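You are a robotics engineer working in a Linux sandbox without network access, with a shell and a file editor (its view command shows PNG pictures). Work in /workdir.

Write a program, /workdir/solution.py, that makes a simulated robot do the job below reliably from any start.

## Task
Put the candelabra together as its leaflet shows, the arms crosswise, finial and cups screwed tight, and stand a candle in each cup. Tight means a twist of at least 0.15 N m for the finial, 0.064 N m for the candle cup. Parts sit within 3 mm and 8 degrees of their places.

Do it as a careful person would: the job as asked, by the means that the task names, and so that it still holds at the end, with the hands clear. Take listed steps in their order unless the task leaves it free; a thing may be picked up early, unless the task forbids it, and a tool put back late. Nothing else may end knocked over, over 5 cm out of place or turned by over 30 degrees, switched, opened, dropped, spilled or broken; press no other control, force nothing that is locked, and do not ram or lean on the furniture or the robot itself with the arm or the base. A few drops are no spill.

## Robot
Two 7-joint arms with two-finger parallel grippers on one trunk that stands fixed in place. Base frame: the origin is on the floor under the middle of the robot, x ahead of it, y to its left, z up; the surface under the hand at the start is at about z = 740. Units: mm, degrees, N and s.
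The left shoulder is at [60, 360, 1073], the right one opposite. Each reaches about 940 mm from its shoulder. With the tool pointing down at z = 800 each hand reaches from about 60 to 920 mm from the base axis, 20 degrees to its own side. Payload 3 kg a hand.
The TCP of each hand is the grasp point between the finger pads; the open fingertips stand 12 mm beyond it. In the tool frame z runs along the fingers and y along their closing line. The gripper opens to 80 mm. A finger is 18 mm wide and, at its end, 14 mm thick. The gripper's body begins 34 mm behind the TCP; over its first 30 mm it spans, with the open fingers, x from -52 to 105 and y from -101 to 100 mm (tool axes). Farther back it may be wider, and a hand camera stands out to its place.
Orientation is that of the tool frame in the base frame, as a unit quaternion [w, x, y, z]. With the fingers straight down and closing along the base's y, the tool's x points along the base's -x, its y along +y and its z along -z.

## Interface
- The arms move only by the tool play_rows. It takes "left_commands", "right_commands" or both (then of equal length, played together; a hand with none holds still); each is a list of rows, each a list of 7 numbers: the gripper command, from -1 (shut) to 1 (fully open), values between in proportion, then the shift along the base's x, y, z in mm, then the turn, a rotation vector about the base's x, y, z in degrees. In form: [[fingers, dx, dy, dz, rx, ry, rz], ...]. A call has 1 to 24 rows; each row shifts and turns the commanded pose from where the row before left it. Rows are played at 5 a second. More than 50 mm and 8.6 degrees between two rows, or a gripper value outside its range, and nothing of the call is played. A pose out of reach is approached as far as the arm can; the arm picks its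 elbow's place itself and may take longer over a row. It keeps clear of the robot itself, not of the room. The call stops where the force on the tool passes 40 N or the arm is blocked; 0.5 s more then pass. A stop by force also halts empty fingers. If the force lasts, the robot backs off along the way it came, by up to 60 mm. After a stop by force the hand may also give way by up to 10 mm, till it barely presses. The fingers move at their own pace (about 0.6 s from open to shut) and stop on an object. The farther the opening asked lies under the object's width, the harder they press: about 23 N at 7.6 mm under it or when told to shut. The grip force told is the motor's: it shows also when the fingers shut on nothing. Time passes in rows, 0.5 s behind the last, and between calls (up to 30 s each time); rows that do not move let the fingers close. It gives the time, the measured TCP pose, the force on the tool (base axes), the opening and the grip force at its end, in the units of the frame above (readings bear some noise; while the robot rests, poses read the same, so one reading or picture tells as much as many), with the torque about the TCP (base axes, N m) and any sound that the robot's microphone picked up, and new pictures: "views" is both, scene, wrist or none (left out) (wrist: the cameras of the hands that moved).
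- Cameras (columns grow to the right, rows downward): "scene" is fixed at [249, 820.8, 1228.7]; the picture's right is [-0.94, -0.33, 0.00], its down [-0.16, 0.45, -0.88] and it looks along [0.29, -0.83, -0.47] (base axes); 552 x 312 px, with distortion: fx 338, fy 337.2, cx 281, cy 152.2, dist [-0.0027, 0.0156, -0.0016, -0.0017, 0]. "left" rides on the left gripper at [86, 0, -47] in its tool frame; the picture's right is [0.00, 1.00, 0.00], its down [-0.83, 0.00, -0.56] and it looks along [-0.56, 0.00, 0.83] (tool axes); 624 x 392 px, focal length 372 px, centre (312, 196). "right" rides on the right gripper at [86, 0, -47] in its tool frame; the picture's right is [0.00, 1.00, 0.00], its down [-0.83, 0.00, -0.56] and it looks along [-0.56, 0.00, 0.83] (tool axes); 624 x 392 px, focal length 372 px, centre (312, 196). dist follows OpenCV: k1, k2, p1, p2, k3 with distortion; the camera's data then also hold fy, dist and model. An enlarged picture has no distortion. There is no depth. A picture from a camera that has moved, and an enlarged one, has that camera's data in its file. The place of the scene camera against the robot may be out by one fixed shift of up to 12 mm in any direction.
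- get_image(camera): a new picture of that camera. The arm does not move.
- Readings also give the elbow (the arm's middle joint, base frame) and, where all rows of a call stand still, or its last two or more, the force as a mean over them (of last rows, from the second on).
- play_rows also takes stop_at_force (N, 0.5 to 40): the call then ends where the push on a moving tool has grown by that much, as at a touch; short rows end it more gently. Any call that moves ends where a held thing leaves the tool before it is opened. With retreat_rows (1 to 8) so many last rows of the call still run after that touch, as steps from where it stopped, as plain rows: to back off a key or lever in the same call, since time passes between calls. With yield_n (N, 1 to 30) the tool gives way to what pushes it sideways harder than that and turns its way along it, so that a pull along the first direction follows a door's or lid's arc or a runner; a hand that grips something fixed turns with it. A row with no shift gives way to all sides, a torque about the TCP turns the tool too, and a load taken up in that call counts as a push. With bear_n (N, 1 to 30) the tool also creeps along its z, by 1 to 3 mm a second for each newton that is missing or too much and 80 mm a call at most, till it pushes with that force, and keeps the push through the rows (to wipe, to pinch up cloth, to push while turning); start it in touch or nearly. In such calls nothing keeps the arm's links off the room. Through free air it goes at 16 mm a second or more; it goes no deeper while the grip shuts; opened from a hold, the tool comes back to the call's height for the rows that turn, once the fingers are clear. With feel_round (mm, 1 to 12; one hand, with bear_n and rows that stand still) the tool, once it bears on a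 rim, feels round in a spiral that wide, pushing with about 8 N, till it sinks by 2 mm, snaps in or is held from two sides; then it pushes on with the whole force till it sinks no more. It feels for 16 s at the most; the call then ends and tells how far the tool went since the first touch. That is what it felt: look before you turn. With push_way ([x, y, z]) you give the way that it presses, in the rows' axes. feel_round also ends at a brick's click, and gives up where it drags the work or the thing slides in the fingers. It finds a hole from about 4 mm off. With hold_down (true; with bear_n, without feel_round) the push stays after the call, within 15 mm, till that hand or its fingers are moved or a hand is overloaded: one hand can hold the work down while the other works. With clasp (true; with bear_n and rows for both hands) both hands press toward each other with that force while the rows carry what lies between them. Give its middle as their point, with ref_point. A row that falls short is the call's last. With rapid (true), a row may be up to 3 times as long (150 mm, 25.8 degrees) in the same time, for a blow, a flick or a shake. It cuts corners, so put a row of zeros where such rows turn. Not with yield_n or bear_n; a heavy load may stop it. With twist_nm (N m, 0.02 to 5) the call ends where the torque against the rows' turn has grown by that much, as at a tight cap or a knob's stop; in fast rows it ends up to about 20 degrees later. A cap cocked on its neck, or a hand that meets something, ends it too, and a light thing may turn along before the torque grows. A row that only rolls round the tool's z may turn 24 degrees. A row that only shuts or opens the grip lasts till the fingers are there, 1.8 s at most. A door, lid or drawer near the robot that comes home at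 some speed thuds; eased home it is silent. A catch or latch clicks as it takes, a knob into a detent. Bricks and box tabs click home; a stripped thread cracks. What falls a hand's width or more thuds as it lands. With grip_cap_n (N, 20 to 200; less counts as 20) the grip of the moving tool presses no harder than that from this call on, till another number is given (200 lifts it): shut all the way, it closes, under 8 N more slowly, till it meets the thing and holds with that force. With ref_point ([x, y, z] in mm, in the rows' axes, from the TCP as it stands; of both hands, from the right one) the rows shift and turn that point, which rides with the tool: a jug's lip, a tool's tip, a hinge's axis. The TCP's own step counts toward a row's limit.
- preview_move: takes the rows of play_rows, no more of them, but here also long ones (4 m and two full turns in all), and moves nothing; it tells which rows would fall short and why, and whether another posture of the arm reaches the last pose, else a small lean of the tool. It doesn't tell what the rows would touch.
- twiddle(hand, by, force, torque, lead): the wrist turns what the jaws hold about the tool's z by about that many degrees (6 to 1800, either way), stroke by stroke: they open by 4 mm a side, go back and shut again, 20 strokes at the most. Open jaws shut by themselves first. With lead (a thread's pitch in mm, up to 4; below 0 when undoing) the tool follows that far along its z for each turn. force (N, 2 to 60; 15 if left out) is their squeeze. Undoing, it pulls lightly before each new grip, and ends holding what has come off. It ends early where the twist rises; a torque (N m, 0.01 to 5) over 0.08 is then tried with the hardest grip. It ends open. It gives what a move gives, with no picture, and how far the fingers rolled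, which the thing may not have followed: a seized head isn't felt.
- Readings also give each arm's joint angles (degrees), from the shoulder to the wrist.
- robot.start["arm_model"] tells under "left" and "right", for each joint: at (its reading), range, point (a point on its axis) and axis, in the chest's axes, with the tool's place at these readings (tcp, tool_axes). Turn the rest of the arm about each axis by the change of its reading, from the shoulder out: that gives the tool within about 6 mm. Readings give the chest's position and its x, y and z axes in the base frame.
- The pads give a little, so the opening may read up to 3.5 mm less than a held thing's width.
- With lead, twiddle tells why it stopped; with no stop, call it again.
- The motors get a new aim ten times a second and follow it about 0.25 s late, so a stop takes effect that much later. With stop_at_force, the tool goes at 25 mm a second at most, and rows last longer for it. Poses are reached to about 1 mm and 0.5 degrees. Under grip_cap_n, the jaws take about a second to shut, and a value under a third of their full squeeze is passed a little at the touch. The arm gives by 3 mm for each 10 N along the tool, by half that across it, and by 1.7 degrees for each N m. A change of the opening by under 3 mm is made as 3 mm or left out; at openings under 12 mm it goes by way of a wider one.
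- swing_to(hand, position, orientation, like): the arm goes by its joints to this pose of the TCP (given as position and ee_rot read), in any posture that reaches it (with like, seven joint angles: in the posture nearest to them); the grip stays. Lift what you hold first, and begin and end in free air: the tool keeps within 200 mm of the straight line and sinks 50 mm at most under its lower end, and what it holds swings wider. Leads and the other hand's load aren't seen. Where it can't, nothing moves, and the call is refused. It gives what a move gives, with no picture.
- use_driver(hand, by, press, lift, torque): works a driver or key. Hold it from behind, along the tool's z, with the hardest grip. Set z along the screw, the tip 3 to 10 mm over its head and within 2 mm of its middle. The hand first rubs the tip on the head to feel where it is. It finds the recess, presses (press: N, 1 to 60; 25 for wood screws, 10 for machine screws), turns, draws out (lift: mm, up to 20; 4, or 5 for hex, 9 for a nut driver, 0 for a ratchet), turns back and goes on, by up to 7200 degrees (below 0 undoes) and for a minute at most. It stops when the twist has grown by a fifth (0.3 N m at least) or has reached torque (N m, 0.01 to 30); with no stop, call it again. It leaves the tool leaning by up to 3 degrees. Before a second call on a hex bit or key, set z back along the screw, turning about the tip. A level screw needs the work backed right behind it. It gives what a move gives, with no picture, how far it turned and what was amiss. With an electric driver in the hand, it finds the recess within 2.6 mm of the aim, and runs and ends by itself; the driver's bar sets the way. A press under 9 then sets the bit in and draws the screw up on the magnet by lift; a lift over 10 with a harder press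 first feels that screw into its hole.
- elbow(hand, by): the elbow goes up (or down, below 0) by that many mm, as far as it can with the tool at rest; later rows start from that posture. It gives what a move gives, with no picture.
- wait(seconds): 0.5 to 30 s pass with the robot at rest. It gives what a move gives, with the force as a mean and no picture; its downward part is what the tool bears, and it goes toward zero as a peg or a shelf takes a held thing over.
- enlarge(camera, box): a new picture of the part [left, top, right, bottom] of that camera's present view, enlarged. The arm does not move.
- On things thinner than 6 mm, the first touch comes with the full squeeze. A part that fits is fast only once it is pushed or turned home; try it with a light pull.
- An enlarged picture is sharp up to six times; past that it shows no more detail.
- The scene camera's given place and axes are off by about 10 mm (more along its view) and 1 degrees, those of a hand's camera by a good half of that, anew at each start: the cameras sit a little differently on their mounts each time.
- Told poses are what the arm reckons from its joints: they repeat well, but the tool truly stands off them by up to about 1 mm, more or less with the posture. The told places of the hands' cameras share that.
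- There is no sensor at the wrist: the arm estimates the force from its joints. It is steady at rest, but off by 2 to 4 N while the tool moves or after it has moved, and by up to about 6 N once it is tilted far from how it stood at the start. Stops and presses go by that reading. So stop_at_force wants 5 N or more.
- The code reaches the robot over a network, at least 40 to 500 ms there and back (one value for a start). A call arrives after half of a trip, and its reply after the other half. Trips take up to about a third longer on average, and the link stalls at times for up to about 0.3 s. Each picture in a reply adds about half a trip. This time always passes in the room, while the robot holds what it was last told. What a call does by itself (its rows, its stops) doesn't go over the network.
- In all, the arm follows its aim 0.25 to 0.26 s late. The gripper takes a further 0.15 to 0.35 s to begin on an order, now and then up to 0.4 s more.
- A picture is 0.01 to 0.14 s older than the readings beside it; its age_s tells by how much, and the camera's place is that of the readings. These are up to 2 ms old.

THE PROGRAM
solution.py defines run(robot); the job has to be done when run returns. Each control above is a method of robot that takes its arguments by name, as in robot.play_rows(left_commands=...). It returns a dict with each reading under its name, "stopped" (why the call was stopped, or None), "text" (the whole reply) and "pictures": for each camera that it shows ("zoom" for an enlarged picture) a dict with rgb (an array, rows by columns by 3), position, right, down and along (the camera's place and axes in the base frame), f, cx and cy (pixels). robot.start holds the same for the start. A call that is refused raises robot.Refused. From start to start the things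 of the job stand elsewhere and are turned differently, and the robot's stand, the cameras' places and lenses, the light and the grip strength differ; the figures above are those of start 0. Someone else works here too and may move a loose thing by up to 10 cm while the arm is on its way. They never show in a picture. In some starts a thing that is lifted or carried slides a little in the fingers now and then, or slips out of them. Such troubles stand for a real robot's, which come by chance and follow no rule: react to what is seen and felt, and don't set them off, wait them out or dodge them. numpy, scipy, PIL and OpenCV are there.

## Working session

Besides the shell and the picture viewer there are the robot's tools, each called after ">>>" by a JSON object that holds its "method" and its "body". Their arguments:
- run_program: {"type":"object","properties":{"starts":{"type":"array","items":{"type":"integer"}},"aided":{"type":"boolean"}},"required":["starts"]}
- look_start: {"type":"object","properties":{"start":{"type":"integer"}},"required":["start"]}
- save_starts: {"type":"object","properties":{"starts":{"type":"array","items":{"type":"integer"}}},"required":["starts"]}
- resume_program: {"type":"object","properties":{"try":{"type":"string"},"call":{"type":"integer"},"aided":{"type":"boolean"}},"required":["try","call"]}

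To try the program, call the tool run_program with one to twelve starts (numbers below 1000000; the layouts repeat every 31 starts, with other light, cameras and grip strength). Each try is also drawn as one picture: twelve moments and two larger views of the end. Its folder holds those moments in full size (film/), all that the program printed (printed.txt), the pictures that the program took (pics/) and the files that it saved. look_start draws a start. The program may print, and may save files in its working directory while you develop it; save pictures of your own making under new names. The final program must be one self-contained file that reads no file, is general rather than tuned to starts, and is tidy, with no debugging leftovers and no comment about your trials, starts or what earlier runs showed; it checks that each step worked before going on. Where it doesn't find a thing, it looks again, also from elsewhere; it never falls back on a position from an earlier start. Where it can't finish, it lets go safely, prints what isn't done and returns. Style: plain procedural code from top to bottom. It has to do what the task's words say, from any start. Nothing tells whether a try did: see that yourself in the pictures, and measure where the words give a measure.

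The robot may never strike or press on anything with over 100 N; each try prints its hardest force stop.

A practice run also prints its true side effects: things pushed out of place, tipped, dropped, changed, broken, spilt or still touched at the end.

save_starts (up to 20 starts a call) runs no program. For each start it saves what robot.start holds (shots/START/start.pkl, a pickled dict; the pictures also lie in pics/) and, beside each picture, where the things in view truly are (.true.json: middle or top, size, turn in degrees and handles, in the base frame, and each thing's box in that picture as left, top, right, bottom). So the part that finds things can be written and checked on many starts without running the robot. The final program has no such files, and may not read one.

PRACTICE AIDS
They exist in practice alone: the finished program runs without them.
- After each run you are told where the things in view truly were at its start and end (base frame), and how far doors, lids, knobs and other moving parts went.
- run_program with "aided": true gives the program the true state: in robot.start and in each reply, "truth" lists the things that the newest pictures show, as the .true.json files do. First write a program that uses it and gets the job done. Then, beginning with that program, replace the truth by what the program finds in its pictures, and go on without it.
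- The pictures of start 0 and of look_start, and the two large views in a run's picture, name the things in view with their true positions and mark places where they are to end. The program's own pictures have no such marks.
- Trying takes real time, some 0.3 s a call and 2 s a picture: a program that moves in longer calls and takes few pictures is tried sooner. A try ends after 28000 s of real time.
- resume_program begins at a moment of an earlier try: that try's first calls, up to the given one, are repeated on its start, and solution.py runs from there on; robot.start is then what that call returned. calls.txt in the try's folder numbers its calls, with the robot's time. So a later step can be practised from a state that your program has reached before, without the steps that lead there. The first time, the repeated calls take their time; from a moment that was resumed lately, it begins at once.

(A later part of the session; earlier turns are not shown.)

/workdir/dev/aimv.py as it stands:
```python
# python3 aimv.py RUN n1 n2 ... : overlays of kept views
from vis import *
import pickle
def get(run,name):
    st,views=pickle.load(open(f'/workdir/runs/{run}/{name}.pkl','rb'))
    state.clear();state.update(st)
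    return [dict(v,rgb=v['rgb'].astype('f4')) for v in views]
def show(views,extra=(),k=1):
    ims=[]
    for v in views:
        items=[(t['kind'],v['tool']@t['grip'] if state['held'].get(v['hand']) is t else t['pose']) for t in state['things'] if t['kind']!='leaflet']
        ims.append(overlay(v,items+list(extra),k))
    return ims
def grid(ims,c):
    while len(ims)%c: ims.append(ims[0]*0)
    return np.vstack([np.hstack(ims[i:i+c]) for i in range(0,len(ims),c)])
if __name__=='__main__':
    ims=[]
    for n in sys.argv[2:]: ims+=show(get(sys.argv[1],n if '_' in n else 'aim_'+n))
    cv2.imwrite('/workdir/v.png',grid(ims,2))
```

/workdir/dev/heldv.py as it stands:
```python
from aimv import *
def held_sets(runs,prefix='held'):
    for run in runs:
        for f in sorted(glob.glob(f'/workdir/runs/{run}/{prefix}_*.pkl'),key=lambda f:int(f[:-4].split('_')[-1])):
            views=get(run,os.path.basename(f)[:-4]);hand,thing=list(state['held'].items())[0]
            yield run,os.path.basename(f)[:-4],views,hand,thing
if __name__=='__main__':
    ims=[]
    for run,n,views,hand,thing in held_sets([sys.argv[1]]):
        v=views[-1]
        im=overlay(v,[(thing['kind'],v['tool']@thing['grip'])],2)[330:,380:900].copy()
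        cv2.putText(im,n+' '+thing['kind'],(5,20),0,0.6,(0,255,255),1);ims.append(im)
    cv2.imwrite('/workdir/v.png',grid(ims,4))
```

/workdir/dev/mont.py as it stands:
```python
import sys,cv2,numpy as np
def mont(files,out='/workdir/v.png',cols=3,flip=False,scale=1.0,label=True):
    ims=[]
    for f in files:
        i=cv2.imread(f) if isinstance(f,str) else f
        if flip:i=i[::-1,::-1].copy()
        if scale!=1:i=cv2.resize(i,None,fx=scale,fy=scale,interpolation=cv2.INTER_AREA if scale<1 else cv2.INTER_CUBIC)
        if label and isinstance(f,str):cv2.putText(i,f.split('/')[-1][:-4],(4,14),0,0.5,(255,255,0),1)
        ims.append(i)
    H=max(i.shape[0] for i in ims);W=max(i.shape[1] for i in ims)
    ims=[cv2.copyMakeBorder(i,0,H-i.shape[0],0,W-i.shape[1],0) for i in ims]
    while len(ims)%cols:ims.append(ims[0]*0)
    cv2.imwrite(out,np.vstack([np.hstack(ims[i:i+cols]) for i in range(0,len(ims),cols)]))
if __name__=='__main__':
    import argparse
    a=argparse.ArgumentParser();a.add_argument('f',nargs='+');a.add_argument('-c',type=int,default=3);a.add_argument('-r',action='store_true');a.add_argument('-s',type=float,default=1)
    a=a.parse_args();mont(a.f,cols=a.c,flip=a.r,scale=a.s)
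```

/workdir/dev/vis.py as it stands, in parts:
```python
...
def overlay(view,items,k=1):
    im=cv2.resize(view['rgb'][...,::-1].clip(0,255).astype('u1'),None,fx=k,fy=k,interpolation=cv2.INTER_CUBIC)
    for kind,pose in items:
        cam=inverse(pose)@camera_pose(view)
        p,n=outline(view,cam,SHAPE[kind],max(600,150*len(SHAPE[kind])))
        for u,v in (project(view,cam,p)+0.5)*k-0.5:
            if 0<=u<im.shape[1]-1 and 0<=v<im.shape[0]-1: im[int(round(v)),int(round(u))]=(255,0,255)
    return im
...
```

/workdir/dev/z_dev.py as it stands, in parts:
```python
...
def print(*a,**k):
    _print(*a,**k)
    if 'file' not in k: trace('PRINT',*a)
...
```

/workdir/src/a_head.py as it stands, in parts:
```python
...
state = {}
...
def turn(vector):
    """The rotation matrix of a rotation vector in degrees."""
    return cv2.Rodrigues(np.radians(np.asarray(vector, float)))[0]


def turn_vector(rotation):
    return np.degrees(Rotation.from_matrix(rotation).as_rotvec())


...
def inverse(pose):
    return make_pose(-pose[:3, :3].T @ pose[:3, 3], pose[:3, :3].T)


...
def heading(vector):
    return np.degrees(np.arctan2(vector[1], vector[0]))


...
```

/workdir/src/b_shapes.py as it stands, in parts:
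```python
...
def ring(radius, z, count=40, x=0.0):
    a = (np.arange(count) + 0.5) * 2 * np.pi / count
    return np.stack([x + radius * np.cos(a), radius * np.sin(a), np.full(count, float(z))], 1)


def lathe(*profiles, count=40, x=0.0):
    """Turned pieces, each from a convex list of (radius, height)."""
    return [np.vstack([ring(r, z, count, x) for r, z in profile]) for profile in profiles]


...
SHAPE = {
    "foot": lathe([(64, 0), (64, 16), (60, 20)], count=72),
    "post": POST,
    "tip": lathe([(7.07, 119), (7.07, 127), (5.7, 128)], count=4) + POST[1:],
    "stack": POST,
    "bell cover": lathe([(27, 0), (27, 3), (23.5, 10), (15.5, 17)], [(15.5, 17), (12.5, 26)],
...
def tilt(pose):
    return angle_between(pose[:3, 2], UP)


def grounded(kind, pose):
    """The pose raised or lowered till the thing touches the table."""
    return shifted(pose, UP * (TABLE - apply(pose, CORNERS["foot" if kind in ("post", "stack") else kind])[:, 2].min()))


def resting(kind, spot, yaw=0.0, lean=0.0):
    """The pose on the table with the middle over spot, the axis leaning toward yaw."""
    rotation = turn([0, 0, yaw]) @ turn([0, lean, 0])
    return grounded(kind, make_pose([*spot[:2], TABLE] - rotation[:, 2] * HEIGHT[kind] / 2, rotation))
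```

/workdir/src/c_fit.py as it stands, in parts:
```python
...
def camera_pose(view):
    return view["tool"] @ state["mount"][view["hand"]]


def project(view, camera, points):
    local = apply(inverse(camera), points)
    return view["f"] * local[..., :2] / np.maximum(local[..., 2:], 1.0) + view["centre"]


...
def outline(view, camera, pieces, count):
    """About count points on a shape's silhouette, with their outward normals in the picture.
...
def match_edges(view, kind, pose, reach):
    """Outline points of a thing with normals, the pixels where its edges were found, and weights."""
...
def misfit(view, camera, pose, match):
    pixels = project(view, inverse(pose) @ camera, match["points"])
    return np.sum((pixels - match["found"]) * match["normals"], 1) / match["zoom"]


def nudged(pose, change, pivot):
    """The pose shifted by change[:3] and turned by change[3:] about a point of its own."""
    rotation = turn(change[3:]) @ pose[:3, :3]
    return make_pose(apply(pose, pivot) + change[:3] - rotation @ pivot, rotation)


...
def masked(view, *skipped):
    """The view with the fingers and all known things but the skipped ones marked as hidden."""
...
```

>>> {"method": "run_program", "body": {"starts": [0,2,4,5], "aided": true}}

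```text
start 0: the program ran to its end; ended at 236 s after 169 calls; force stops 0; side effects: none; picture: runs/022_start0/film.png
truly, at the start (base frame, mm): candelabra foot middle [473.0, -125.0, 813.0], turned 38.0 degrees; bell cover middle [663.0, 113.0, 758.0], turned -69.0 degrees; long arm middle [793.0, 25.0, 752.0], turned -80.0 degrees; black bead middle [414.0, 169.0, 758.0], turned -18.0 degrees; short arm middle [490.0, 376.0, 751.0], turned -131.0 degrees; collar middle [911.0, 216.0, 746.0], turned -116.0 degrees; votive candle middle [700.0, -264.0, 763.0], turned -98.0 degrees; votive candle middle [646.0, -329.0, 763.0], turned 46.0 degrees; votive candle middle [707.0, -431.0, 763.0], turned 80.0 degrees; votive candle middle [642.0, -516.0, 763.0], turned 11.0 degrees; finial middle [629.0, 307.0, 753.0], turned 16.0 degrees; candle cup middle [600.0, 27.0, 759.0], turned -20.0 degrees; candle cup middle [568.0, -259.0, 759.0], turned -1.0 degrees; candle cup middle [425.0, -412.0, 759.0], turned -144.0 degrees; candle cup middle [767.0, -146.0, 759.0], turned -3.0 degrees
truly, at the end (base frame, mm): candelabra foot middle [473.0, -125.0, 813.0], turned 38.0 degrees; bell cover middle [663.0, 113.0, 758.0], turned -68.0 degrees; long arm middle [793.0, 25.0, 752.0], turned -80.0 degrees; black bead middle [414.0, 169.0, 758.0], turned -18.0 degrees; short arm middle [490.0, 376.0, 751.0], turned -131.0 degrees; collar middle [911.0, 216.0, 746.0], turned -116.0 degrees; votive candle middle [700.0, -264.0, 763.0], turned -98.0 degrees; votive candle middle [646.0, -329.0, 763.0], turned 46.0 degrees; votive candle middle [707.0, -431.0, 763.0], turned 80.0 degrees; votive candle middle [642.0, -516.0, 763.0], turned 11.0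 degrees; finial middle [629.0, 307.0, 753.0], turned 16.0 degrees; candle cup middle [600.0, 27.0, 759.0], turned -20.0 degrees; candle cup middle [568.0, -259.0, 759.0], turned -1.0 degrees; candle cup middle [425.0, -412.0, 759.0], turned -144.0 degrees; candle cup middle [767.0, -146.0, 759.0], turned -3.0 degrees; candelabra leaflet middle [954.0, -40.0, 873.0], turned -90.0 degrees
setback: the long arm is not where it was seen
setback: the long arm is not where it was seen
setback: the long arm is not where it was seen
setback: the long arm is not where it was seen
setback: the long arm is not where it was seen
Traceback (most recent call last):
  File "solution.py", line 1474, in run
    try: experiment(robot) if 'experiment' in globals() else _run(Spy(robot))
         ~~~~~~~~~~^^^^^^^
  File "solution.py", line 1495, in experiment
    persist(one,kind)
    ~~~~~~~^^^^^^^^^^
  File "solution.py", line 1383, in persist
    raise Setback("too many setbacks")
<run_path>.Setback: too many setbacks

start 2: the program ran to its end; ended at 509 s after 369 calls; force stops 0; side effects: none; picture: runs/022_start2/film.png
truly, at the start (base frame, mm): candelabra foot middle [501.0, 171.0, 813.0], turned -179.0 degrees; bell cover middle [715.0, -22.0, 758.0], turned -119.0 degrees; long arm middle [697.0, 181.0, 752.0], turned -90.0 degrees; black bead middle [773.0, 359.0, 758.0], turned 75.0 degrees; short arm middle [615.0, 123.0, 751.0], turned -90.0 degrees; collar middle [639.0, 413.0, 746.0], turned 131.0 degrees; votive candle middle [674.0, -173.0, 763.0], turned -31.0 degrees; votive candle middle [540.0, -201.0, 763.0], turned -160.0 degrees; votive candle middle [603.0, -336.0, 763.0], turned 108.0 degrees; votive candle middle [518.0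, -409.0, 763.0], turned -28.0 degrees; finial middle [611.0, 273.0, 753.0], turned 123.0 degrees; candle cup middle [570.0, -23.0, 759.0], turned -74.0 degrees; candle cup middle [695.0, -403.0, 759.0], turned -133.0 degrees; candle cup middle [679.0, -478.0, 759.0], turned 93.0 degrees; candle cup middle [586.0, -136.0, 759.0], turned -5.0 degrees; candelabra leaflet middle [951.0, -58.0, 873.0], turned -90.0 degrees
truly, at the end (base frame, mm): candelabra foot middle [490.0, 150.0, 813.0], turned -180.0 degrees; bell cover middle [715.0, -22.0, 758.0], turned -118.0 degrees; long arm middle [754.0, 116.0, 752.0], turned -91.0 degrees; black bead middle [773.0, 357.0, 758.0], turned 74.0 degrees; short arm middle [420.0, -19.0, 751.0], turned -60.0 degrees; collar middle [639.0, 412.0, 746.0], turned 131.0 degrees; votive candle middle [674.0, -173.0, 763.0], turned -31.0 degrees; votive candle middle [540.0, -202.0, 763.0], turned -160.0 degrees; votive candle middle [603.0, -336.0, 763.0], turned 108.0 degrees; votive candle middle [518.0, -409.0, 763.0], turned -28.0 degrees; finial middle [621.0, 299.0, 764.0], turned 135.0 degrees; candle cup middle [570.0, -23.0, 759.0], turned -74.0 degrees; candle cup middle [695.0, -403.0, 759.0], turned -133.0 degrees; candle cup middle [679.0, -478.0, 759.0], turned 93.0 degrees; candle cup middle [586.0, -136.0, 759.0], turned -5.0 degrees

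start 4: the program ran to its end; ended at 468 s after 298 calls; force stops 0; side effects: none; picture: runs/022_start4/film.png
truly, at the start (base frame, mm): candelabra foot middle [792.0, -81.0, 813.0], turned 101.0 degrees; bell cover middle [810.0, 152.0, 758.0], turned -56.0 degrees; long arm middle [534.0, -30.0, 752.0], turned 106.0 degrees; black bead middle [669.0, -61.0, 758.0], turned 52.0 degrees; short arm middle [687.0, 108.0, 751.0], turned -100.0 degrees; collar middle [803.0, 243.0, 746.0], turned 169.0 degrees; votive candle middle [626.0, -259.0, 763.0], turned 118.0 degrees; votive candle middle [690.0, -408.0, 763.0], turned -20.0 degrees; votive candle middle [549.0, -473.0, 763.0], turned 48.0 degrees; votive candle middle [750.0, -234.0, 763.0], turned -102.0 degrees; finial middle [481.0, 196.0, 753.0], turned -12.0 degrees; candle cup middle [766.0, 41.0, 759.0], turned 94.0 degrees; candle cup middle [791.0, -405.0, 759.0], turned 56.0 degrees; candle cup middle [780.0, -305.0, 759.0], turned -55.0 degrees; candle cup middle [489.0, -202.0, 759.0], turned 163.0 degrees
truly, at the end (base frame, mm): candelabra foot middle [518.0, 29.0, 813.0], turned 90.0 degrees; bell cover middle [810.0, 152.0, 758.0], turned -51.0 degrees; long arm middle [382.0, -161.0, 752.0], turned 106.0 degrees; black bead middle [669.0, -60.0, 758.0], turned 52.0 degrees; short arm middle [687.0, 108.0, 751.0], turned -100.0 degrees; collar middle [803.0, 243.0, 746.0], turned 169.0 degrees; votive candle middle [626.0, -259.0, 763.0], turned 118.0 degrees; votive candle middle [690.0, -408.0, 763.0], turned -20.0 degrees; votive candle middle [549.0, -473.0, 763.0], turned 48.0 degrees; votive candle middle [750.0, -234.0, 763.0], turned -102.0 degrees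; finial middle [481.0, 196.0, 753.0], turned -12.0 degrees; candle cup middle [766.0, 41.0, 759.0], turned 94.0 degrees; candle cup middle [791.0, -405.0, 759.0], turned 56.0 degrees; candle cup middle [780.0, -305.0, 759.0], turned -55.0 degrees; candle cup middle [489.0, -202.0, 759.0], turned 163.0 degrees
setback: the left hand finds no free way
setback: the left hand finds no free way
setback: the left hand finds no free way
setback: the left hand finds no free way
setback: the left hand finds no free way
Traceback (most recent call last):
  File "solution.py", line 1474, in run
    try: experiment(robot) if 'experiment' in globals() else _run(Spy(robot))
         ~~~~~~~~~~^^^^^^^
  File "solution.py", line 1495, in experiment
    persist(one,kind)
    ~~~~~~~^^^^^^^^^^
  File "solution.py", line 1383, in persist
    raise Setback("too many setbacks")
<run_path>.Setback: too many setbacks

start 5: the program ran to its end; ended at 474 s after 334 calls; force stops 0; side effects: none; picture: runs/022_start5/film.png
truly, at the start (base frame, mm): candelabra foot middle [719.0, -6.0, 813.0], turned -36.0 degrees; bell cover middle [490.0, 229.0, 758.0], turned 161.0 degrees; long arm middle [818.0, 299.0, 752.0], turned -122.0 degrees; black bead middle [548.0, -60.0, 758.0], turned -18.0 degrees; short arm middle [565.0, 366.0, 751.0], turned 36.0 degrees; collar middle [717.0, 143.0, 746.0], turned 140.0 degrees; votive candle middle [845.0, -371.0, 763.0], turned -62.0 degrees; votive candle middle [526.0, -209.0, 763.0], turned -57.0 degrees; votive candle middle [778.0, -389.0, 763.0], turned 178.0 degrees; votive candle middle [597.0, -184.0, 763.0], turned -91.0 degrees; finial middle [642.0, 161.0, 753.0], turned -106.0 degrees; candle cup middle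 [780.0, -297.0, 759.0], turned 57.0 degrees; candle cup middle [362.0, -117.0, 759.0], turned 137.0 degrees; candle cup middle [713.0, -461.0, 759.0], turned -102.0 degrees; candle cup middle [414.0, -419.0, 759.0], turned 118.0 degrees
truly, at the end (base frame, mm): candelabra foot middle [550.0, 60.0, 813.0], turned 0.0 degrees; bell cover middle [490.0, 229.0, 758.0], turned 156.0 degrees; long arm middle [818.0, 299.0, 752.0], turned -122.0 degrees; black bead middle [548.0, -60.0, 758.0], turned -23.0 degrees; short arm middle [567.0, 365.0, 751.0], turned 36.0 degrees; collar middle [717.0, 144.0, 746.0], turned 140.0 degrees; votive candle middle [526.0, -209.0, 763.0], turned -57.0 degrees; votive candle middle [778.0, -389.0, 763.0], turned 178.0 degrees; votive candle middle [598.0, -184.0, 763.0], turned -92.0 degrees; finial middle [660.0, 201.0, 764.0], turned 105.0 degrees; candle cup middle [780.0, -297.0, 759.0], turned 57.0 degrees; candle cup middle [362.0, -118.0, 759.0], turned 137.0 degrees; candle cup middle [713.0, -461.0, 759.0], turned -102.0 degrees; candle cup middle [414.0, -419.0, 759.0], turned 118.0 degrees
```

```bash
cd /workdir; cut -c1-220 runs/022_start0/log.txt | head -70; echo; tail -30 runs/022_start4/log.txt | cut -c1-220; tail -12 runs/022_start4/joints.txt
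```

```text
#4 t5 elbow -9.60 -0.30 0.30
#6 t8 elbow -9.80 -0.20 0.20
#16 t18 elbow 12.60 5.60 5.60
#24 t30 elbow 16.70 4.40 4.59
#29 t37 elbow -21.00 -0.60 0.66
#33 t41 elbow -11.20 -0.50 0.59
#41 t49 elbow 10.60 3.90 3.90
#49 t61 elbow 16.40 5.20 5.30
#54 t68 elbow -21.20 -0.80 0.85
#58 t72 elbow -11.40 -0.20 0.29
#58 t72 site <473.5,-124.5,740.0 y36.3 t0.0>
#60 t89 elbow 19.70 0.50 0.50
#62 t92 elbow 14.40 14.40 14.40
#64 t95 elbow 15.10 0.20 0.20
#77 t111 elbow 22.60 0.30 0.44
#79 t114 elbow -8.60 -1.70 1.77
#81 t117 elbow -8.40 -1.40 1.49
#83 t121 elbow 21.70 0.90 0.90
#85 t125 elbow 17.50 17.50 17.50
#96 t137 CHECKPOINT site
#96 t137   truth a foot[473, -125] y38 t0 z740.0
#100 t144 elbow 8.60 8.60 8.60
#102 t147 elbow 9.70 1.40 1.40
#104 t148 hover bell cover <663.0,114.6,740.0 y122.3 t0.0> <663.3,114.0,740.0 y122.3 t0.0>
#109 t156 width bell cover 24.70 23.10
#118 t164 truth held bell cover [-0.3, -1.7, 0.4] 0
#122 t172 shift long arm left [-51.9, 30.0, 0.0] <720.0,280.0,740.0 y100.1 t0.0>
#125 t176 PRINT setback: the long arm is not where it was seen
#133 t186 shift long arm left [-51.9, 30.0, 0.0] <720.0,280.0,740.0 y100.1 t0.0>
#136 t191 PRINT setback: the long arm is not where it was seen
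#144 t201 shift long arm left [-51.6, 30.0, -0.0] <720.0,280.0,740.0 y100.4 t0.0>
#147 t206 PRINT setback: the long arm is not where it was seen
#155 t216 shift long arm left [-51.7, 30.0, 0.0] <720.0,280.0,740.0 y100.3 t0.0>
#158 t220 PRINT setback: the long arm is not where it was seen
#166 t231 shift long arm left [-51.9, 30.0, 0.0] <720.0,280.0,740.0 y100.1 t0.0>
#169 t235 PRINT setback: the long arm is not where it was seen

#158 t248 width bell cover 24.60 44.40
#167 t258 truth held bell cover [-0.2, -0.8, -0.3] 0
#174 t273 elbow -9.20 -0.70 0.70
#177 t278 elbow 11.40 1.50 1.56
#179 t280 hover long arm <381.3,-162.6,740.7 y105.8 t0.4> <380.8,-159.9,740.7 y106.2 t0.4>
#184 t288 width long arm 24.80 44.50
#193 t297 truth held long arm [-0.0, 1.2, -0.9] 0
#200 t310 hover bead <668.2,-60.2,740.0 y0.0 t0.0> <668.5,-60.5,740.0 y0.0 t0.0>
#205 t319 width bead 36.40 44.90
#214 t328 truth held black bead [0.9, -0.1, 0.2] 0
#220 t341 elbow -8.60 -8.60 8.67
#222 t345 elbow -15.00 -0.30 0.37
#224 t348 elbow 8.40 8.30 8.44
#226 t352 elbow 9.80 1.20 1.20
#228 t353 hover short arm <686.6,108.4,740.0 y79.7 t0.0> <685.9,107.7,740.0 y79.7 t0.0>
#233 t361 width short arm 24.80 44.60
#242 t371 truth held short arm [-0.3, -0.8, -0.3] 0
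#249 t383 hover collar <802.4,243.5,740.0 y156.8 t0.0> <802.4,243.2,740.0 y156.8 t0.0>
#253 t390 width collar 30.10 45.00
#262 t400 truth held collar [-0.4, -0.5, -0.0] 0
#266 t410 shift finial left [-372.0, 30.0, -0.0] <480.0,200.0,740.0 y-160.6 t0.0>
#266 t410 PRINT setback: the left hand finds no free way
#274 t424 shift finial left [-372.0, 30.0, -0.0] <480.0,200.0,740.0 y-160.6 t0.0>
#274 t424 PRINT setback: the left hand finds no free way
#282 t439 shift finial left [-372.0, 30.0, -0.0] <480.0,200.0,740.0 y-160.6 t0.0>
#282 t439 PRINT setback: the left hand finds no free way
#290 t453 shift finial left [-372.0, 30.0, -0.0] <480.0,200.0,740.0 y-160.6 t0.0>
#290 t453 PRINT setback: the left hand finds no free way
#298 t468 shift finial left [-372.0, 30.0, -0.0] <480.0,200.0,740.0 y-160.6 t0.0>
#298 t468 PRINT setback: the left hand finds no free way
275 play_ l 429 [640.2, 244.2, 1040.3] [-70.0, -0.1, -0.2] e [188, 325, 1372] j [23, 9, -12, 111, 2, 60, -60] F [1.0, 0.0, -0.4] -0.13 w 80.0
276 play_ l 431 [640.0, 244.3, 1080.1] [-70.0, -0.0, -0.2] e [177, 329, 1376] j [23, 7, -12, 108, 2, 65, -60] F [0.6, 0.0, -0.3] -0.03 w 80.0
277 play_ l 433 [589.5, 244.0, 1040.8] [-0.1, 0.2, 0.1] e [144, 341, 1388] j [25, 1, -13, 122, 0, 57, 12] F [0.6, -0.1, -0.2] -0.09 w 80.0
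280 play_ l 438 [640.0, 244.2, 1040.1] [-69.9, -0.1, -0.1] e [187, 327, 1372] j [21, 9, -10, 112, 2, 60, -60] F [1.8, -0.1, -0.6] 0.01 w 80.0
283 play_ l 444 [639.9, 244.1, 1040.1] [-69.8, -0.1, -0.1] e [187, 327, 1372] j [21, 9, -10, 112, 2, 60, -60] F [1.8, 0.1, -0.8] 0.02 w 80.0
284 play_ l 445 [639.5, 244.0, 1079.9] [-69.8, -0.1, -0.1] e [178, 331, 1376] j [21, 7, -10, 108, 1, 65, -59] F [1.4, -0.7, -0.3] -0.03 w 80.0
285 play_ l 448 [589.7, 244.0, 1040.4] [-0.1, 0.2, 0.0] e [145, 341, 1388] j [23, 1, -11, 122, 0, 57, 12] F [0.5, -1.0, -0.3] -0.26 w 80.0
288 play_ l 452 [640.3, 244.3, 1039.9] [-70.0, -0.1, -0.1] e [187, 323, 1372] j [25, 9, -14, 112, 3, 60, -61] F [1.1, -1.0, -0.5] -0.23 w 80.0
291 play_ l 458 [640.3, 244.2, 1040.0] [-70.0, -0.1, -0.1] e [187, 323, 1372] j [25, 9, -14, 112, 3, 59, -60] F [1.1, -1.2, -0.5] -0.24 w 80.0
292 play_ l 459 [640.1, 244.6, 1080.1] [-70.0, -0.1, -0.1] e [177, 328, 1376] j [25, 7, -14, 108, 2, 65, -60] F [1.4, -0.7, -0.3] -0.17 w 80.0
293 play_ l 462 [589.2, 244.5, 1039.9] [0.1, -0.0, -0.2] e [145, 340, 1388] j [27, 1, -15, 122, 0, 57, 12] F [1.5, -0.1, -0.7] -0.24 w 80.0
296 play_ l 466 [640.0, 244.0, 1040.0] [-70.0, -0.1, -0.2] e [188, 325, 1372] j [23, 9, -12, 111, 2, 60, -60] F [1.3, -0.2, -0.5] -0.14 w 80.0
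```

```bash
cd /workdir; ls runs/022_start0/pics | tail -32 | tr '\n' ' '; sed -n '/^12[0-9] /p' runs/022_start0/joints.txt
```

```text
134_left.json 134_left.png 138_left.json 138_left.png 141_left.json 141_left.png 150_left.json 150_left.png 155_left.json 155_left.png 159_left.json 159_left.png 162_left.json 162_left.png 168_left.json 168_left.png 171_left.json 171_left.png 174_left.json 174_left.png 180_left.json 180_left.png 183_left.json 183_left.png 187_left.json 187_left.png 192_left.json 192_left.png 195_left.json 195_left.png 199_left.json 199_left.png 120 play_ l 169 [663.2, 114.3, 778.6] [-90.2, -0.1, 0.2] e [316, 262, 1251] j [20, 42, 2, 102, -2, 35, -66] F [-2.7, 0.9, 1.6] -0.07 w 24.7
121 play_ l 171 [663.1, 114.3, 778.5] [-90.2, -0.1, 0.2] e [316, 262, 1251] j [20, 42, 2, 102, -2, 35, -66] F [-2.6, 0.8, -0.2] -0.07 w 46.7
122 play_ l 172 [662.6, 114.8, 837.0] [-90.2, -0.1, 0.2] e [294, 272, 1283] j [20, 36, 2, 104, -2, 40, -66] F [-1.1, -1.6, 0.7] -0.14 w 46.7
123 play_ l 175 [774.7, 49.1, 808.5] [-52.2, 29.9, 0.1] e [351, 275, 1195] j [13, 54, 13, 86, 21, 16, -53] F [-1.4, -1.5, 0.7] 0.11 w 51.7
126 play_ l 177 [774.5, 48.9, 808.7] [-51.6, 29.9, -0.1] e [350, 274, 1196] j [13, 54, 13, 86, 21, 16, -52] F [-1.1, -1.0, 0.9] 0.03 w 51.7
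127 play_ l 178 [762.8, 64.0, 842.8] [-51.6, 29.9, -0.1] e [337, 286, 1230] j [11, 47, 14, 93, 21, 16, -53] F [-1.4, -0.8, 0.6] 0.05 w 51.7
128 play_ l 182 [589.9, 64.4, 1039.6] [-0.1, 0.2, 0.1] e [175, 270, 1365] j [51, 12, -23, 108, 5, 60, 25] F [-2.2, 2.3, -1.2] -0.16 w 79.8
```

```bash
cd /workdir; ls runs/022_start0/pics | grep png | tr '\n' ' '; cd dev; python3 mont.py ../runs/022_start0/pics/138_left.png ../runs/022_start0/pics/141_left.png ../runs/022_start0/pics/150_left.png ../runs/022_start0/pics/155_left.png -c 2
```

```text
000_left.png 000_right.png 000_scene.png 013_left.png 016_left.png 022_left.png 026_left.png 031_left.png 037_left.png 043_right.png 047_right.png 053_right.png 056_right.png 061_right.png 067_right.png 080_left.png 084_left.png 087_left.png 091_left.png 106_right.png 109_right.png 113_right.png 116_right.png 126_left.png 134_left.png 138_left.png 141_left.png 150_left.png 155_left.png 159_left.png 162_left.png 168_left.png 171_left.png 174_left.png 180_left.png 183_left.png 187_left.png 192_left.png 195_left.png 199_left.png 
```

View /workdir/v.png

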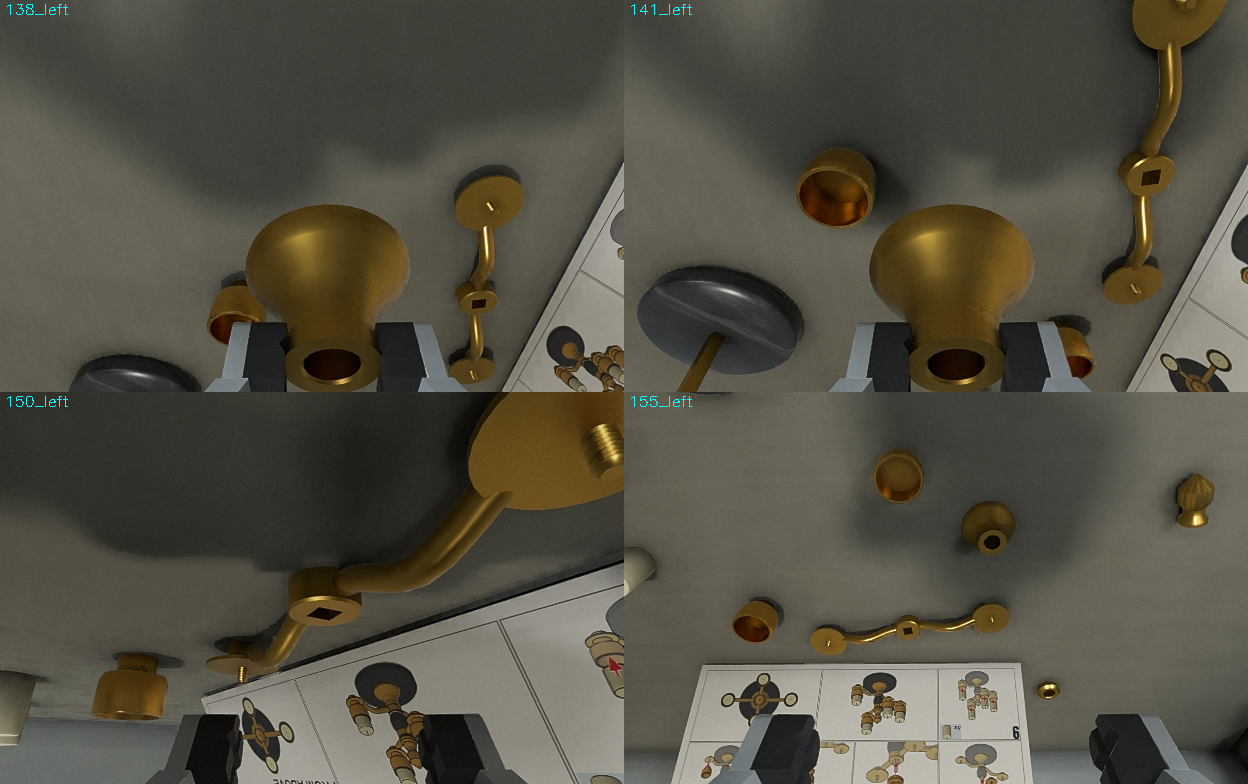

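```bash
cd /workdir/dev; python3 heldv.py 022_start2; grep -E "hover|width|truth held|PRINT" ../runs/022_start2/log.txt ../runs/022_start5/log.txt | cut -c22-200
```

```text
g.txt:#63 t93 hover short arm <615.0,123.3,740.0 y90.0 t0.0> <614.8,123.1,740.0 y90.2 t0.0>
g.txt:#68 t100 width short arm 24.80 26.90
g.txt:#85 t120 hover post <501.5,170.7,740.0 y4.7 t0.0> <501.1,170.9,740.0 y9.1 t0.0>
g.txt:#90 t127 width post 10.40 27.20
g.txt:#140 t189 hover bell cover <715.0,-22.3,740.0 y144.8 t0.0> <714.2,-21.2,740.0 y144.8 t0.0>
g.txt:#145 t196 width bell cover 24.70 26.70
g.txt:#154 t204 truth held bell cover [-0.3, 0.3, 0.1] 0
g.txt:#166 t224 hover long arm <696.5,183.7,740.0 y90.2 t0.0> <696.4,181.2,740.0 y90.1 t0.0>
g.txt:#171 t231 width long arm 24.80 27.20
g.txt:#180 t239 truth held long arm [0.2, -2.9, 0.4] 0
g.txt:#187 t250 hover bead <772.8,359.0,740.0 y0.0 t0.0> <772.4,359.1,740.0 y0.0 t0.0>
g.txt:#192 t258 width bead 36.20 27.40
g.txt:#201 t266 truth held black bead [0.3, 0.1, -0.2] 0
g.txt:#213 t286 hover short arm <420.6,-20.9,740.4 y120.3 t0.4> <420.1,-19.6,740.4 y120.1 t0.4>
g.txt:#218 t293 width short arm 24.80 26.80
g.txt:#227 t301 truth held short arm [-0.8, 0.7, -0.6] 0
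g.txt:#239 t320 hover collar <639.0,413.7,740.0 y171.2 t0.0> <639.1,413.4,740.0 y171.2 t0.0>
g.txt:#244 t327 width collar 30.20 27.00
g.txt:#253 t335 truth held collar [0.5, -0.9, 0.9] 0
g.txt:#260 t352 hover finial <597.3,293.6,754.0 y-56.4 t91.2> <597.5,293.5,753.8 y-56.8 t90.8>
g.txt:#265 t360 width finial 26.10 26.90
g.txt:#280 t382 hover finial <599.6,301.9,753.7 y2.8 t90.7> <595.5,298.5,754.0 y3.1 t91.2>
g.txt:#285 t389 width finial 25.70 26.50
g.txt:#301 t417 hover finial <620.6,298.8,740.1 y-29.8 t0.3> <620.1,299.7,740.1 y-29.8 t0.3>
g.txt:#306 t424 width finial 25.70 27.10
g.txt:#316 t434 truth held finial [-0.4, 0.3, -0.2] 1
g.txt:#326 t454 hover cup <569.1,-23.3,740.0 y101.8 t0.0> <568.8,-21.8,740.0 y101.8 t0.0>
g.txt:#331 t461 width cup 41.80 27.20
g.txt:#340 t469 truth held candle cup [0.9, 0.9, 0.3] 0
g.txt:#347 t480 hover candle <540.1,-200.8,740.0 y0.0 t0.0> <540.4,-200.4,740.0 y0.0 t0.0>
g.txt:#352 t488 width candle 34.20 26.80
g.txt:#361 t496 truth held votive candle [-0.2, -0.7, 0.1] 0
g.txt:#64 t95 hover post <719.5,-7.2,740.0 y53.1 t0.0> <719.3,-6.6,740.0 y54.5 t0.0>
g.txt:#67 t100 width post 9.90 41.30
g.txt:#126 t182 hover bell cover <489.6,230.3,740.0 y122.3 t0.0> <489.5,229.4,740.0 y122.3 t0.0>
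g.txt:#131 t190 width bell cover 24.50 41.10
g.txt:#141 t199 truth held bell cover [0.8, -1.1, 0.4] 0
g.txt:#148 t212 hover long arm <818.4,300.6,740.0 y58.0 t0.0> <817.0,299.1,740.0 y57.9 t0.0>
g.txt:#152 t218 width long arm 24.80 41.30
g.txt:#161 t227 truth held long arm [-0.2, -1.3, 0.2] 0
g.txt:#171 t246 hover bead <547.5,-59.9,740.0 y0.0 t0.0> <547.4,-59.5,740.0 y0.0 t0.0>
g.txt:#176 t254 width bead 34.70 40.40
g.txt:#185 t262 truth held black bead [-0.3, -0.3, 0.2] 0
g.txt:#195 t280 hover short arm <565.2,366.9,740.0 y-144.4 t0.0> <564.1,366.6,740.0 y-144.3 t0.0>
g.txt:#200 t288 width short arm 24.80 40.90
g.txt:#209 t297 truth held short arm [-0.5, -1.1, -0.2] 0
g.txt:#216 t308 hover collar <717.1,144.0,740.0 y131.3 t0.0> <716.5,143.6,740.0 y131.3 t0.0>
g.txt:#221 t316 width collar 29.40 41.00
g.txt:#230 t325 truth held collar [-0.7, -0.6, 0.0] 0
g.txt:#237 t337 hover finial <635.3,138.5,753.8 y74.2 t90.8> <634.9,137.7,754.0 y74.2 t91.2>
g.txt:#242 t344 width finial 26.00 40.80
g.txt:#258 t369 hover finial <659.6,199.4,740.0 y-74.9 t0.1> <660.2,199.9,740.0 y-74.9 t0.1>
g.txt:#263 t377 width finial 26.00 41.30
g.txt:#275 t389 truth held finial [0.4, 1.5, -0.3] 0
g.txt:#291 t416 hover cup <362.1,-118.1,740.0 y58.6 t0.0> <361.4,-117.7,740.0 y58.6 t0.0>
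g.txt:#296 t424 width cup 41.90 40.70
g.txt:#305 t432 truth held candle cup [0.5, 0.3, 0.1] 0
g.txt:#312 t444 hover candle <596.6,-184.4,740.0 y0.0 t0.0> <596.2,-183.9,740.0 y0.0 t0.0>
g.txt:#317 t451 width candle 34.10 41.50
g.txt:#326 t460 truth held votive candle [0.1, 1.0, 0.5] 0
```

View /workdir/v.png

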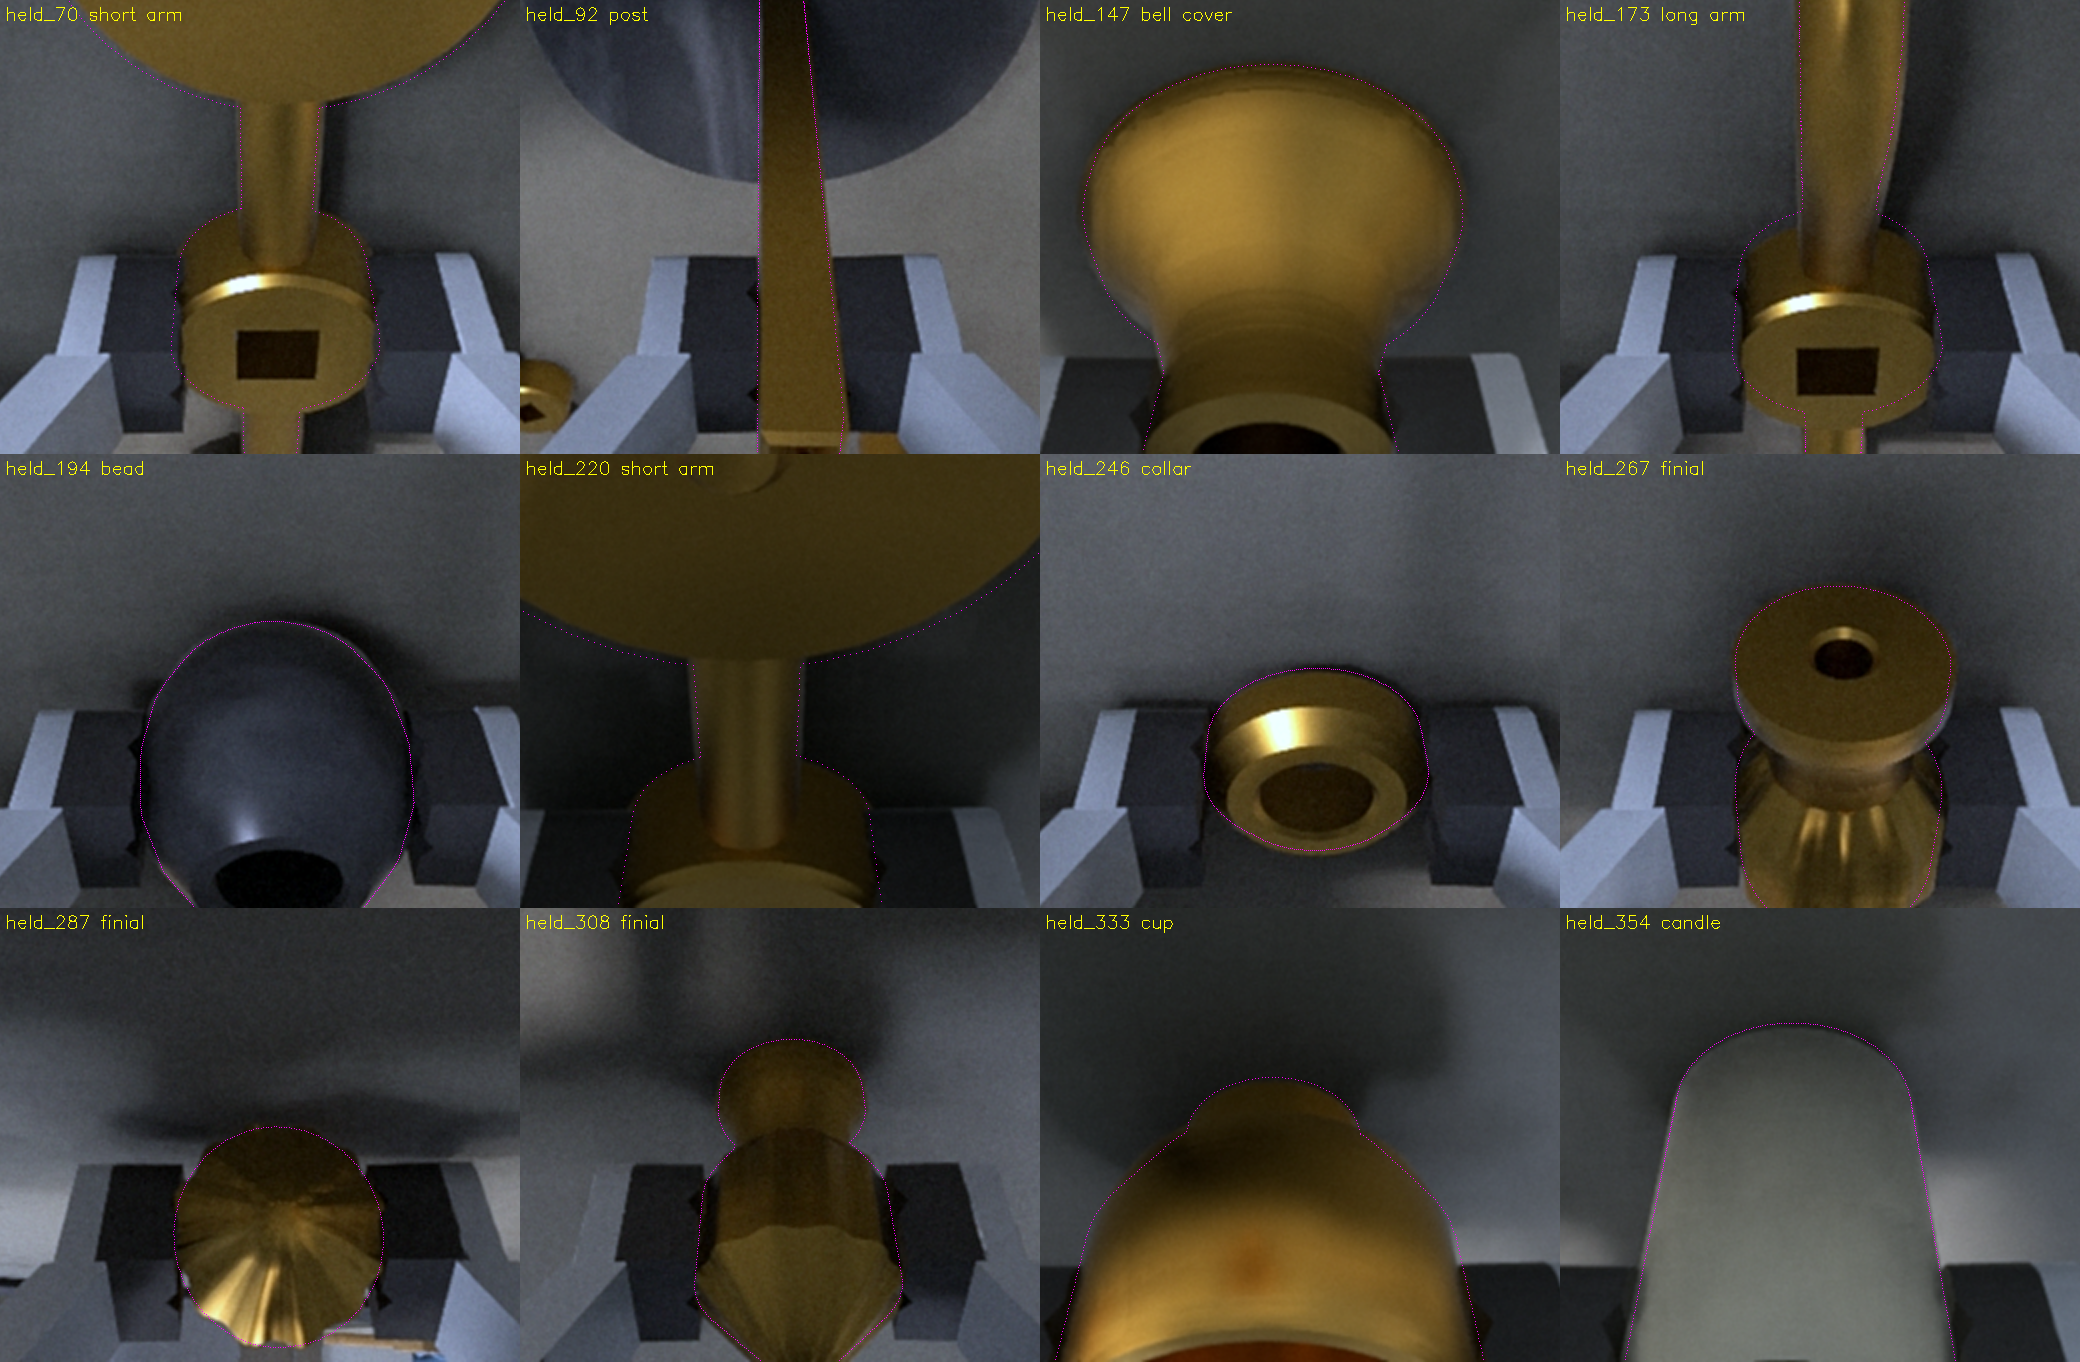

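```bash
cd /workdir/dev; cat > shapecal.py <<'EOF'
from heldv import *
from scipy.spatial import cKDTree
def tube_arm(span,p):
    hub,ch,rt,rd,dt,dth,rs,rb=p[:8]
    pieces = lathe([(hub, 0), (hub, 14-ch), (hub-ch, 14)])
    if span==100:
        xs=np.linspace(12,92,11); zs=np.interp(xs,[12,20,28,36,44,52,60,68,76,84,92],p[8:])
    else: xs=np.array([12,58.]);zs=np.array([p[8],p[9]])
    sl=np.gradient(zs,xs)
    for side in (-1,1):
        pieces += lathe([(rb, 0), (rb, dt - dth)], [(rd, dt - dth), (rd, dt)],[(rs, dt), (rs, 21), (rs-0.9, 22)], x=side * span)
        hoops=[]
        for x,z,s in zip(xs,zs,sl):
            a=ring(rt,0,16)[:,[2,0,1]]@turn([0,-np.degrees(np.arctan(s)),0]).T+[x,0,z];hoops.append(a*[side,1,1])
        pieces += [np.vstack(pair) for pair in zip(hoops, hoops[1:])]
    return pieces
MODELS={
 'long arm':([14,1,5,22,14,2.5,2.5,9, 7,8,10,13.5,17,19,17.5,15,11,8,7],lambda p:tube_arm(100,p)),
 'short arm':([14,1,5,22,14,2.5,2.5,9, 7,7],lambda p:tube_arm(64,p)),
 'cup':([12.3,11,17,20,14,21.4,18,21.4,21],lambda p:lathe([(p[0],0),(p[0],p[1])],[(p[2],p[1]),(p[3],p[4]),(p[5],p[6]),(p[7],37.5),(p[8],39)])),
 'bell cover':([27,27,26,23.5,19.5,15.5,13,12.5,13.3],lambda p:lathe([(p[0],0),(p[1],3),(p[2],6.5),(p[3],10),(p[4],13.5),(p[5],17)],[(p[5],17),(p[6],22)],[(p[6],22),(p[7],28)],[(p[7],28),(p[8],36)])),
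 'bead':([11.2,15.5,18.2,19],lambda p:lathe([(p[0],0),(p[1],5),(p[2],11),(p[3],18),(p[2],25),(p[1],31),(p[0],36)])),
 'collar':([12,15.5,3,12],lambda p:lathe([(p[0],0),(p[1],p[2]),(p[1],p[3]-p[2]),(p[0],p[3])])),
 'finial':([12,4.5,8.7,9,16,9.8,13.3,22.3,36,49],lambda p:lathe([(p[0],0),(p[0],p[1]),(p[2],p[3])],[(p[2],p[3]),(p[2],p[4])],[(p[5],p[4]),(p[6],p[7]),(p[6],p[8]),(0.1,p[9])])),
 'candle':([17.5,17.5,45.5,16.8,47],lambda p:lathe([(p[0],0),(p[1],p[2]),(p[3],p[4])])),
}
kind=sys.argv[1];p0,make=MODELS[kind];p0=np.array(p0,float);p=p0.copy()
data=[]
for prefix in('held','air'):
    for run,n,views,hand,thing in held_sets(sys.argv[2:],prefix):
        if thing['kind']!=kind: continue
        for i,v in enumerate(views):
            hover=prefix=='held' and i==0
            if prefix=='air' and i==1: continue
            m=masked(v,thing);m['cam']=camera_pose(v)
            pose=grounded(kind,thing['pose']) if hover else v['tool']@thing['grip']
            if hover and tilt(pose)<5: pose=resting(kind,pose[:2,3],heading(pose[:3,0]))
            data.append(dict(v=m,pose=pose,pose0=pose,hover=hover,mount=dict(state['mount']),name=run[4:]+n))
def resid(d,pieces,pose):
    cam=inverse(pose)@d['v']['cam'];pts,nor=outline(d['v'],cam,pieces,3000)
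    px=project(d['v'],cam,pts);_,i=cKDTree(px).query(d['m']['found'])
    return np.sum((px[i]-d['m']['found'])*nor[i],1)/d['m']['zoom']
for it,width in enumerate([4,4,3,2,2,2]):
    SHAPE[kind]=make(p);variants=[make(p+0.3*e) for e in np.eye(len(p))]
    H=np.eye(len(p))/1.5**2;g=(p-p0)/1.5**2;blocks=[];sup=[]
    for d in data:
        state['mount']=d['mount'];d['m']=match_edges(d['v'],kind,d['pose'],width)
        r=resid(d,SHAPE[kind],d['pose']);w=d['m']['weights']/(1+(r/(0.6*width))**2)**2*0.3
        sup.append(np.mean((abs(r)<1.2)&(d['m']['weights']>0.4)))
        A=np.stack([(resid(d,s,d['pose'])-r)/0.3 for s in variants],1).clip(-4,4)
        B=np.stack([(misfit(d['v'],d['v']['cam'],nudged(d['pose'],0.01*e,np.zeros(3)),d['m'])-misfit(d['v'],d['v']['cam'],d['pose'],d['m']))/0.01 for e in np.eye(6)],1)
        sl=np.array([2,2,0.3,0.3,0.3,3]) if d['hover'] else np.array([1.5,1.5,0.4,0.4,0.4,2])
        off=np.r_[d['pose'][:3,3]-d['pose0'][:3,3],turn_vector(d['pose'][:3,:3]@d['pose0'][:3,:3].T)]
        Hb=B.T@(B*w[:,None])+np.diag(sl**-2.);gb=B.T@(w*r)+off/sl**2;C=A.T@(B*w[:,None])
        H+=A.T@(A*w[:,None])-C@np.linalg.solve(Hb,C.T);g+=A.T@(w*r)-C@np.linalg.solve(Hb,gb);blocks.append((Hb,gb,C))
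    dp=-np.linalg.solve(H,g)*(it>0);p=p+dp
    for d,(Hb,gb,C) in zip(data,blocks): d['pose']=nudged(d['pose'],-np.linalg.solve(Hb,gb+C.T@dp),np.zeros(3))
print(kind,p.round(1).tolist(),'sd',np.sqrt(np.diag(np.linalg.inv(H))).round(1).tolist(),'support',np.round(sup,2).tolist())
SHAPE[kind]=make(p);ims=[]
for d in data[:9]:
    state['mount']=d['mount'];ims.append(overlay(d['v'],[(kind,d['pose'])]))
cv2.imwrite(f'/workdir/v_{kind[:4]}.png',grid(ims,3))
EOF
R="022_start0 022_start2 022_start4 022_start5"
(for k in "long arm" cup bead candle; do python3 shapecal.py "$k" $R; done) & (for k in "short arm" "bell cover" collar finial; do python3 shapecal.py "$k" $R; done); wait
```

```text
short arm [14.6, 0.8, 4.6, 22.0, 13.6, 1.6, 2.9, 9.2, 7.0, 7.0] sd [0.1, 0.3, 0.1, 0.1, 0.2, 0.3, 0.9, 0.4, 1.2, 0.8] support [0.98, 1.0, 0.85, 1.0, 0.99, 0.99, 0.99, 1.0, 0.98, 1.0, 1.0]
bell cover [27.6, 27.6, 25.2, 22.4, 19.4, 15.5, 13.0, 12.4, 13.6] sd [0.1, 0.1, 0.2, 0.5, 1.1, 1.4, 1.4, 1.4, 0.1] support [0.98, 0.98, 0.93, 0.9, 0.98, 0.95, 0.99, 0.95, 1.0, 0.95, 1.0, 0.9]
collar [11.8, 15.4, 3.4, 12.4] sd [0.5, 0.1, 0.4, 0.6] support [0.95, 1.0, 0.94, 1.0, 0.92, 1.0, 1.0, 1.0, 1.0]
finial [12.2, 3.4, 8.7, 9.4, 16.4, 9.6, 13.5, 22.8, 35.6, 49.5] sd [0.1, 0.5, 0.2, 0.5, 0.6, 0.4, 0.1, 0.6, 0.3, 0.5] support [0.99, 1.0, 0.84, 0.78, 0.9, 0.85, 0.86, 0.86, 0.91, 0.9, 0.85, 0.9]
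long arm [14.6, -0.0, 4.7, 21.7, 14.6, 2.5, 2.8, 8.9, 7.3, 7.8, 9.9, 13.7, 17.5, 19.1, 17.7, 15.0, 11.0, 8.2, 7.1] sd [0.1, 0.4, 0.0, 0.2, 0.4, 0.4, 0.5, 0.4, 0.8, 0.7, 0.7, 0.6, 0.6, 0.5, 0.5, 0.5, 0.6, 0.6, 0.7] support [0.96, 0.7, 0.99, 0.94, 0.96, 0.84, 0.98, 1.0, 0.75, 0.91, 1.0]
cup [12.2, 11.0, 17.0, 20.0, 13.7, 21.3, 17.9, 21.7, 21.1] sd [0.3, 1.5, 1.5, 0.3, 0.6, 0.2, 0.9, 0.2, 0.2] support [0.97, 1.0, 0.98, 1.0, 1.0, 1.0]
bead [10.7, 15.3, 18.1, 18.9] sd [0.2, 0.1, 0.1, 0.1] support [0.82, 0.61, 0.75, 0.79, 0.72, 0.87, 1.0, 0.97, 1.0]
candle [17.9, 18.0, 43.3, 16.3, 46.0] sd [0.2, 0.2, 0.6, 0.8, 0.9] support [0.73, 0.86, 0.88, 0.8, 0.1, 0.48]
```

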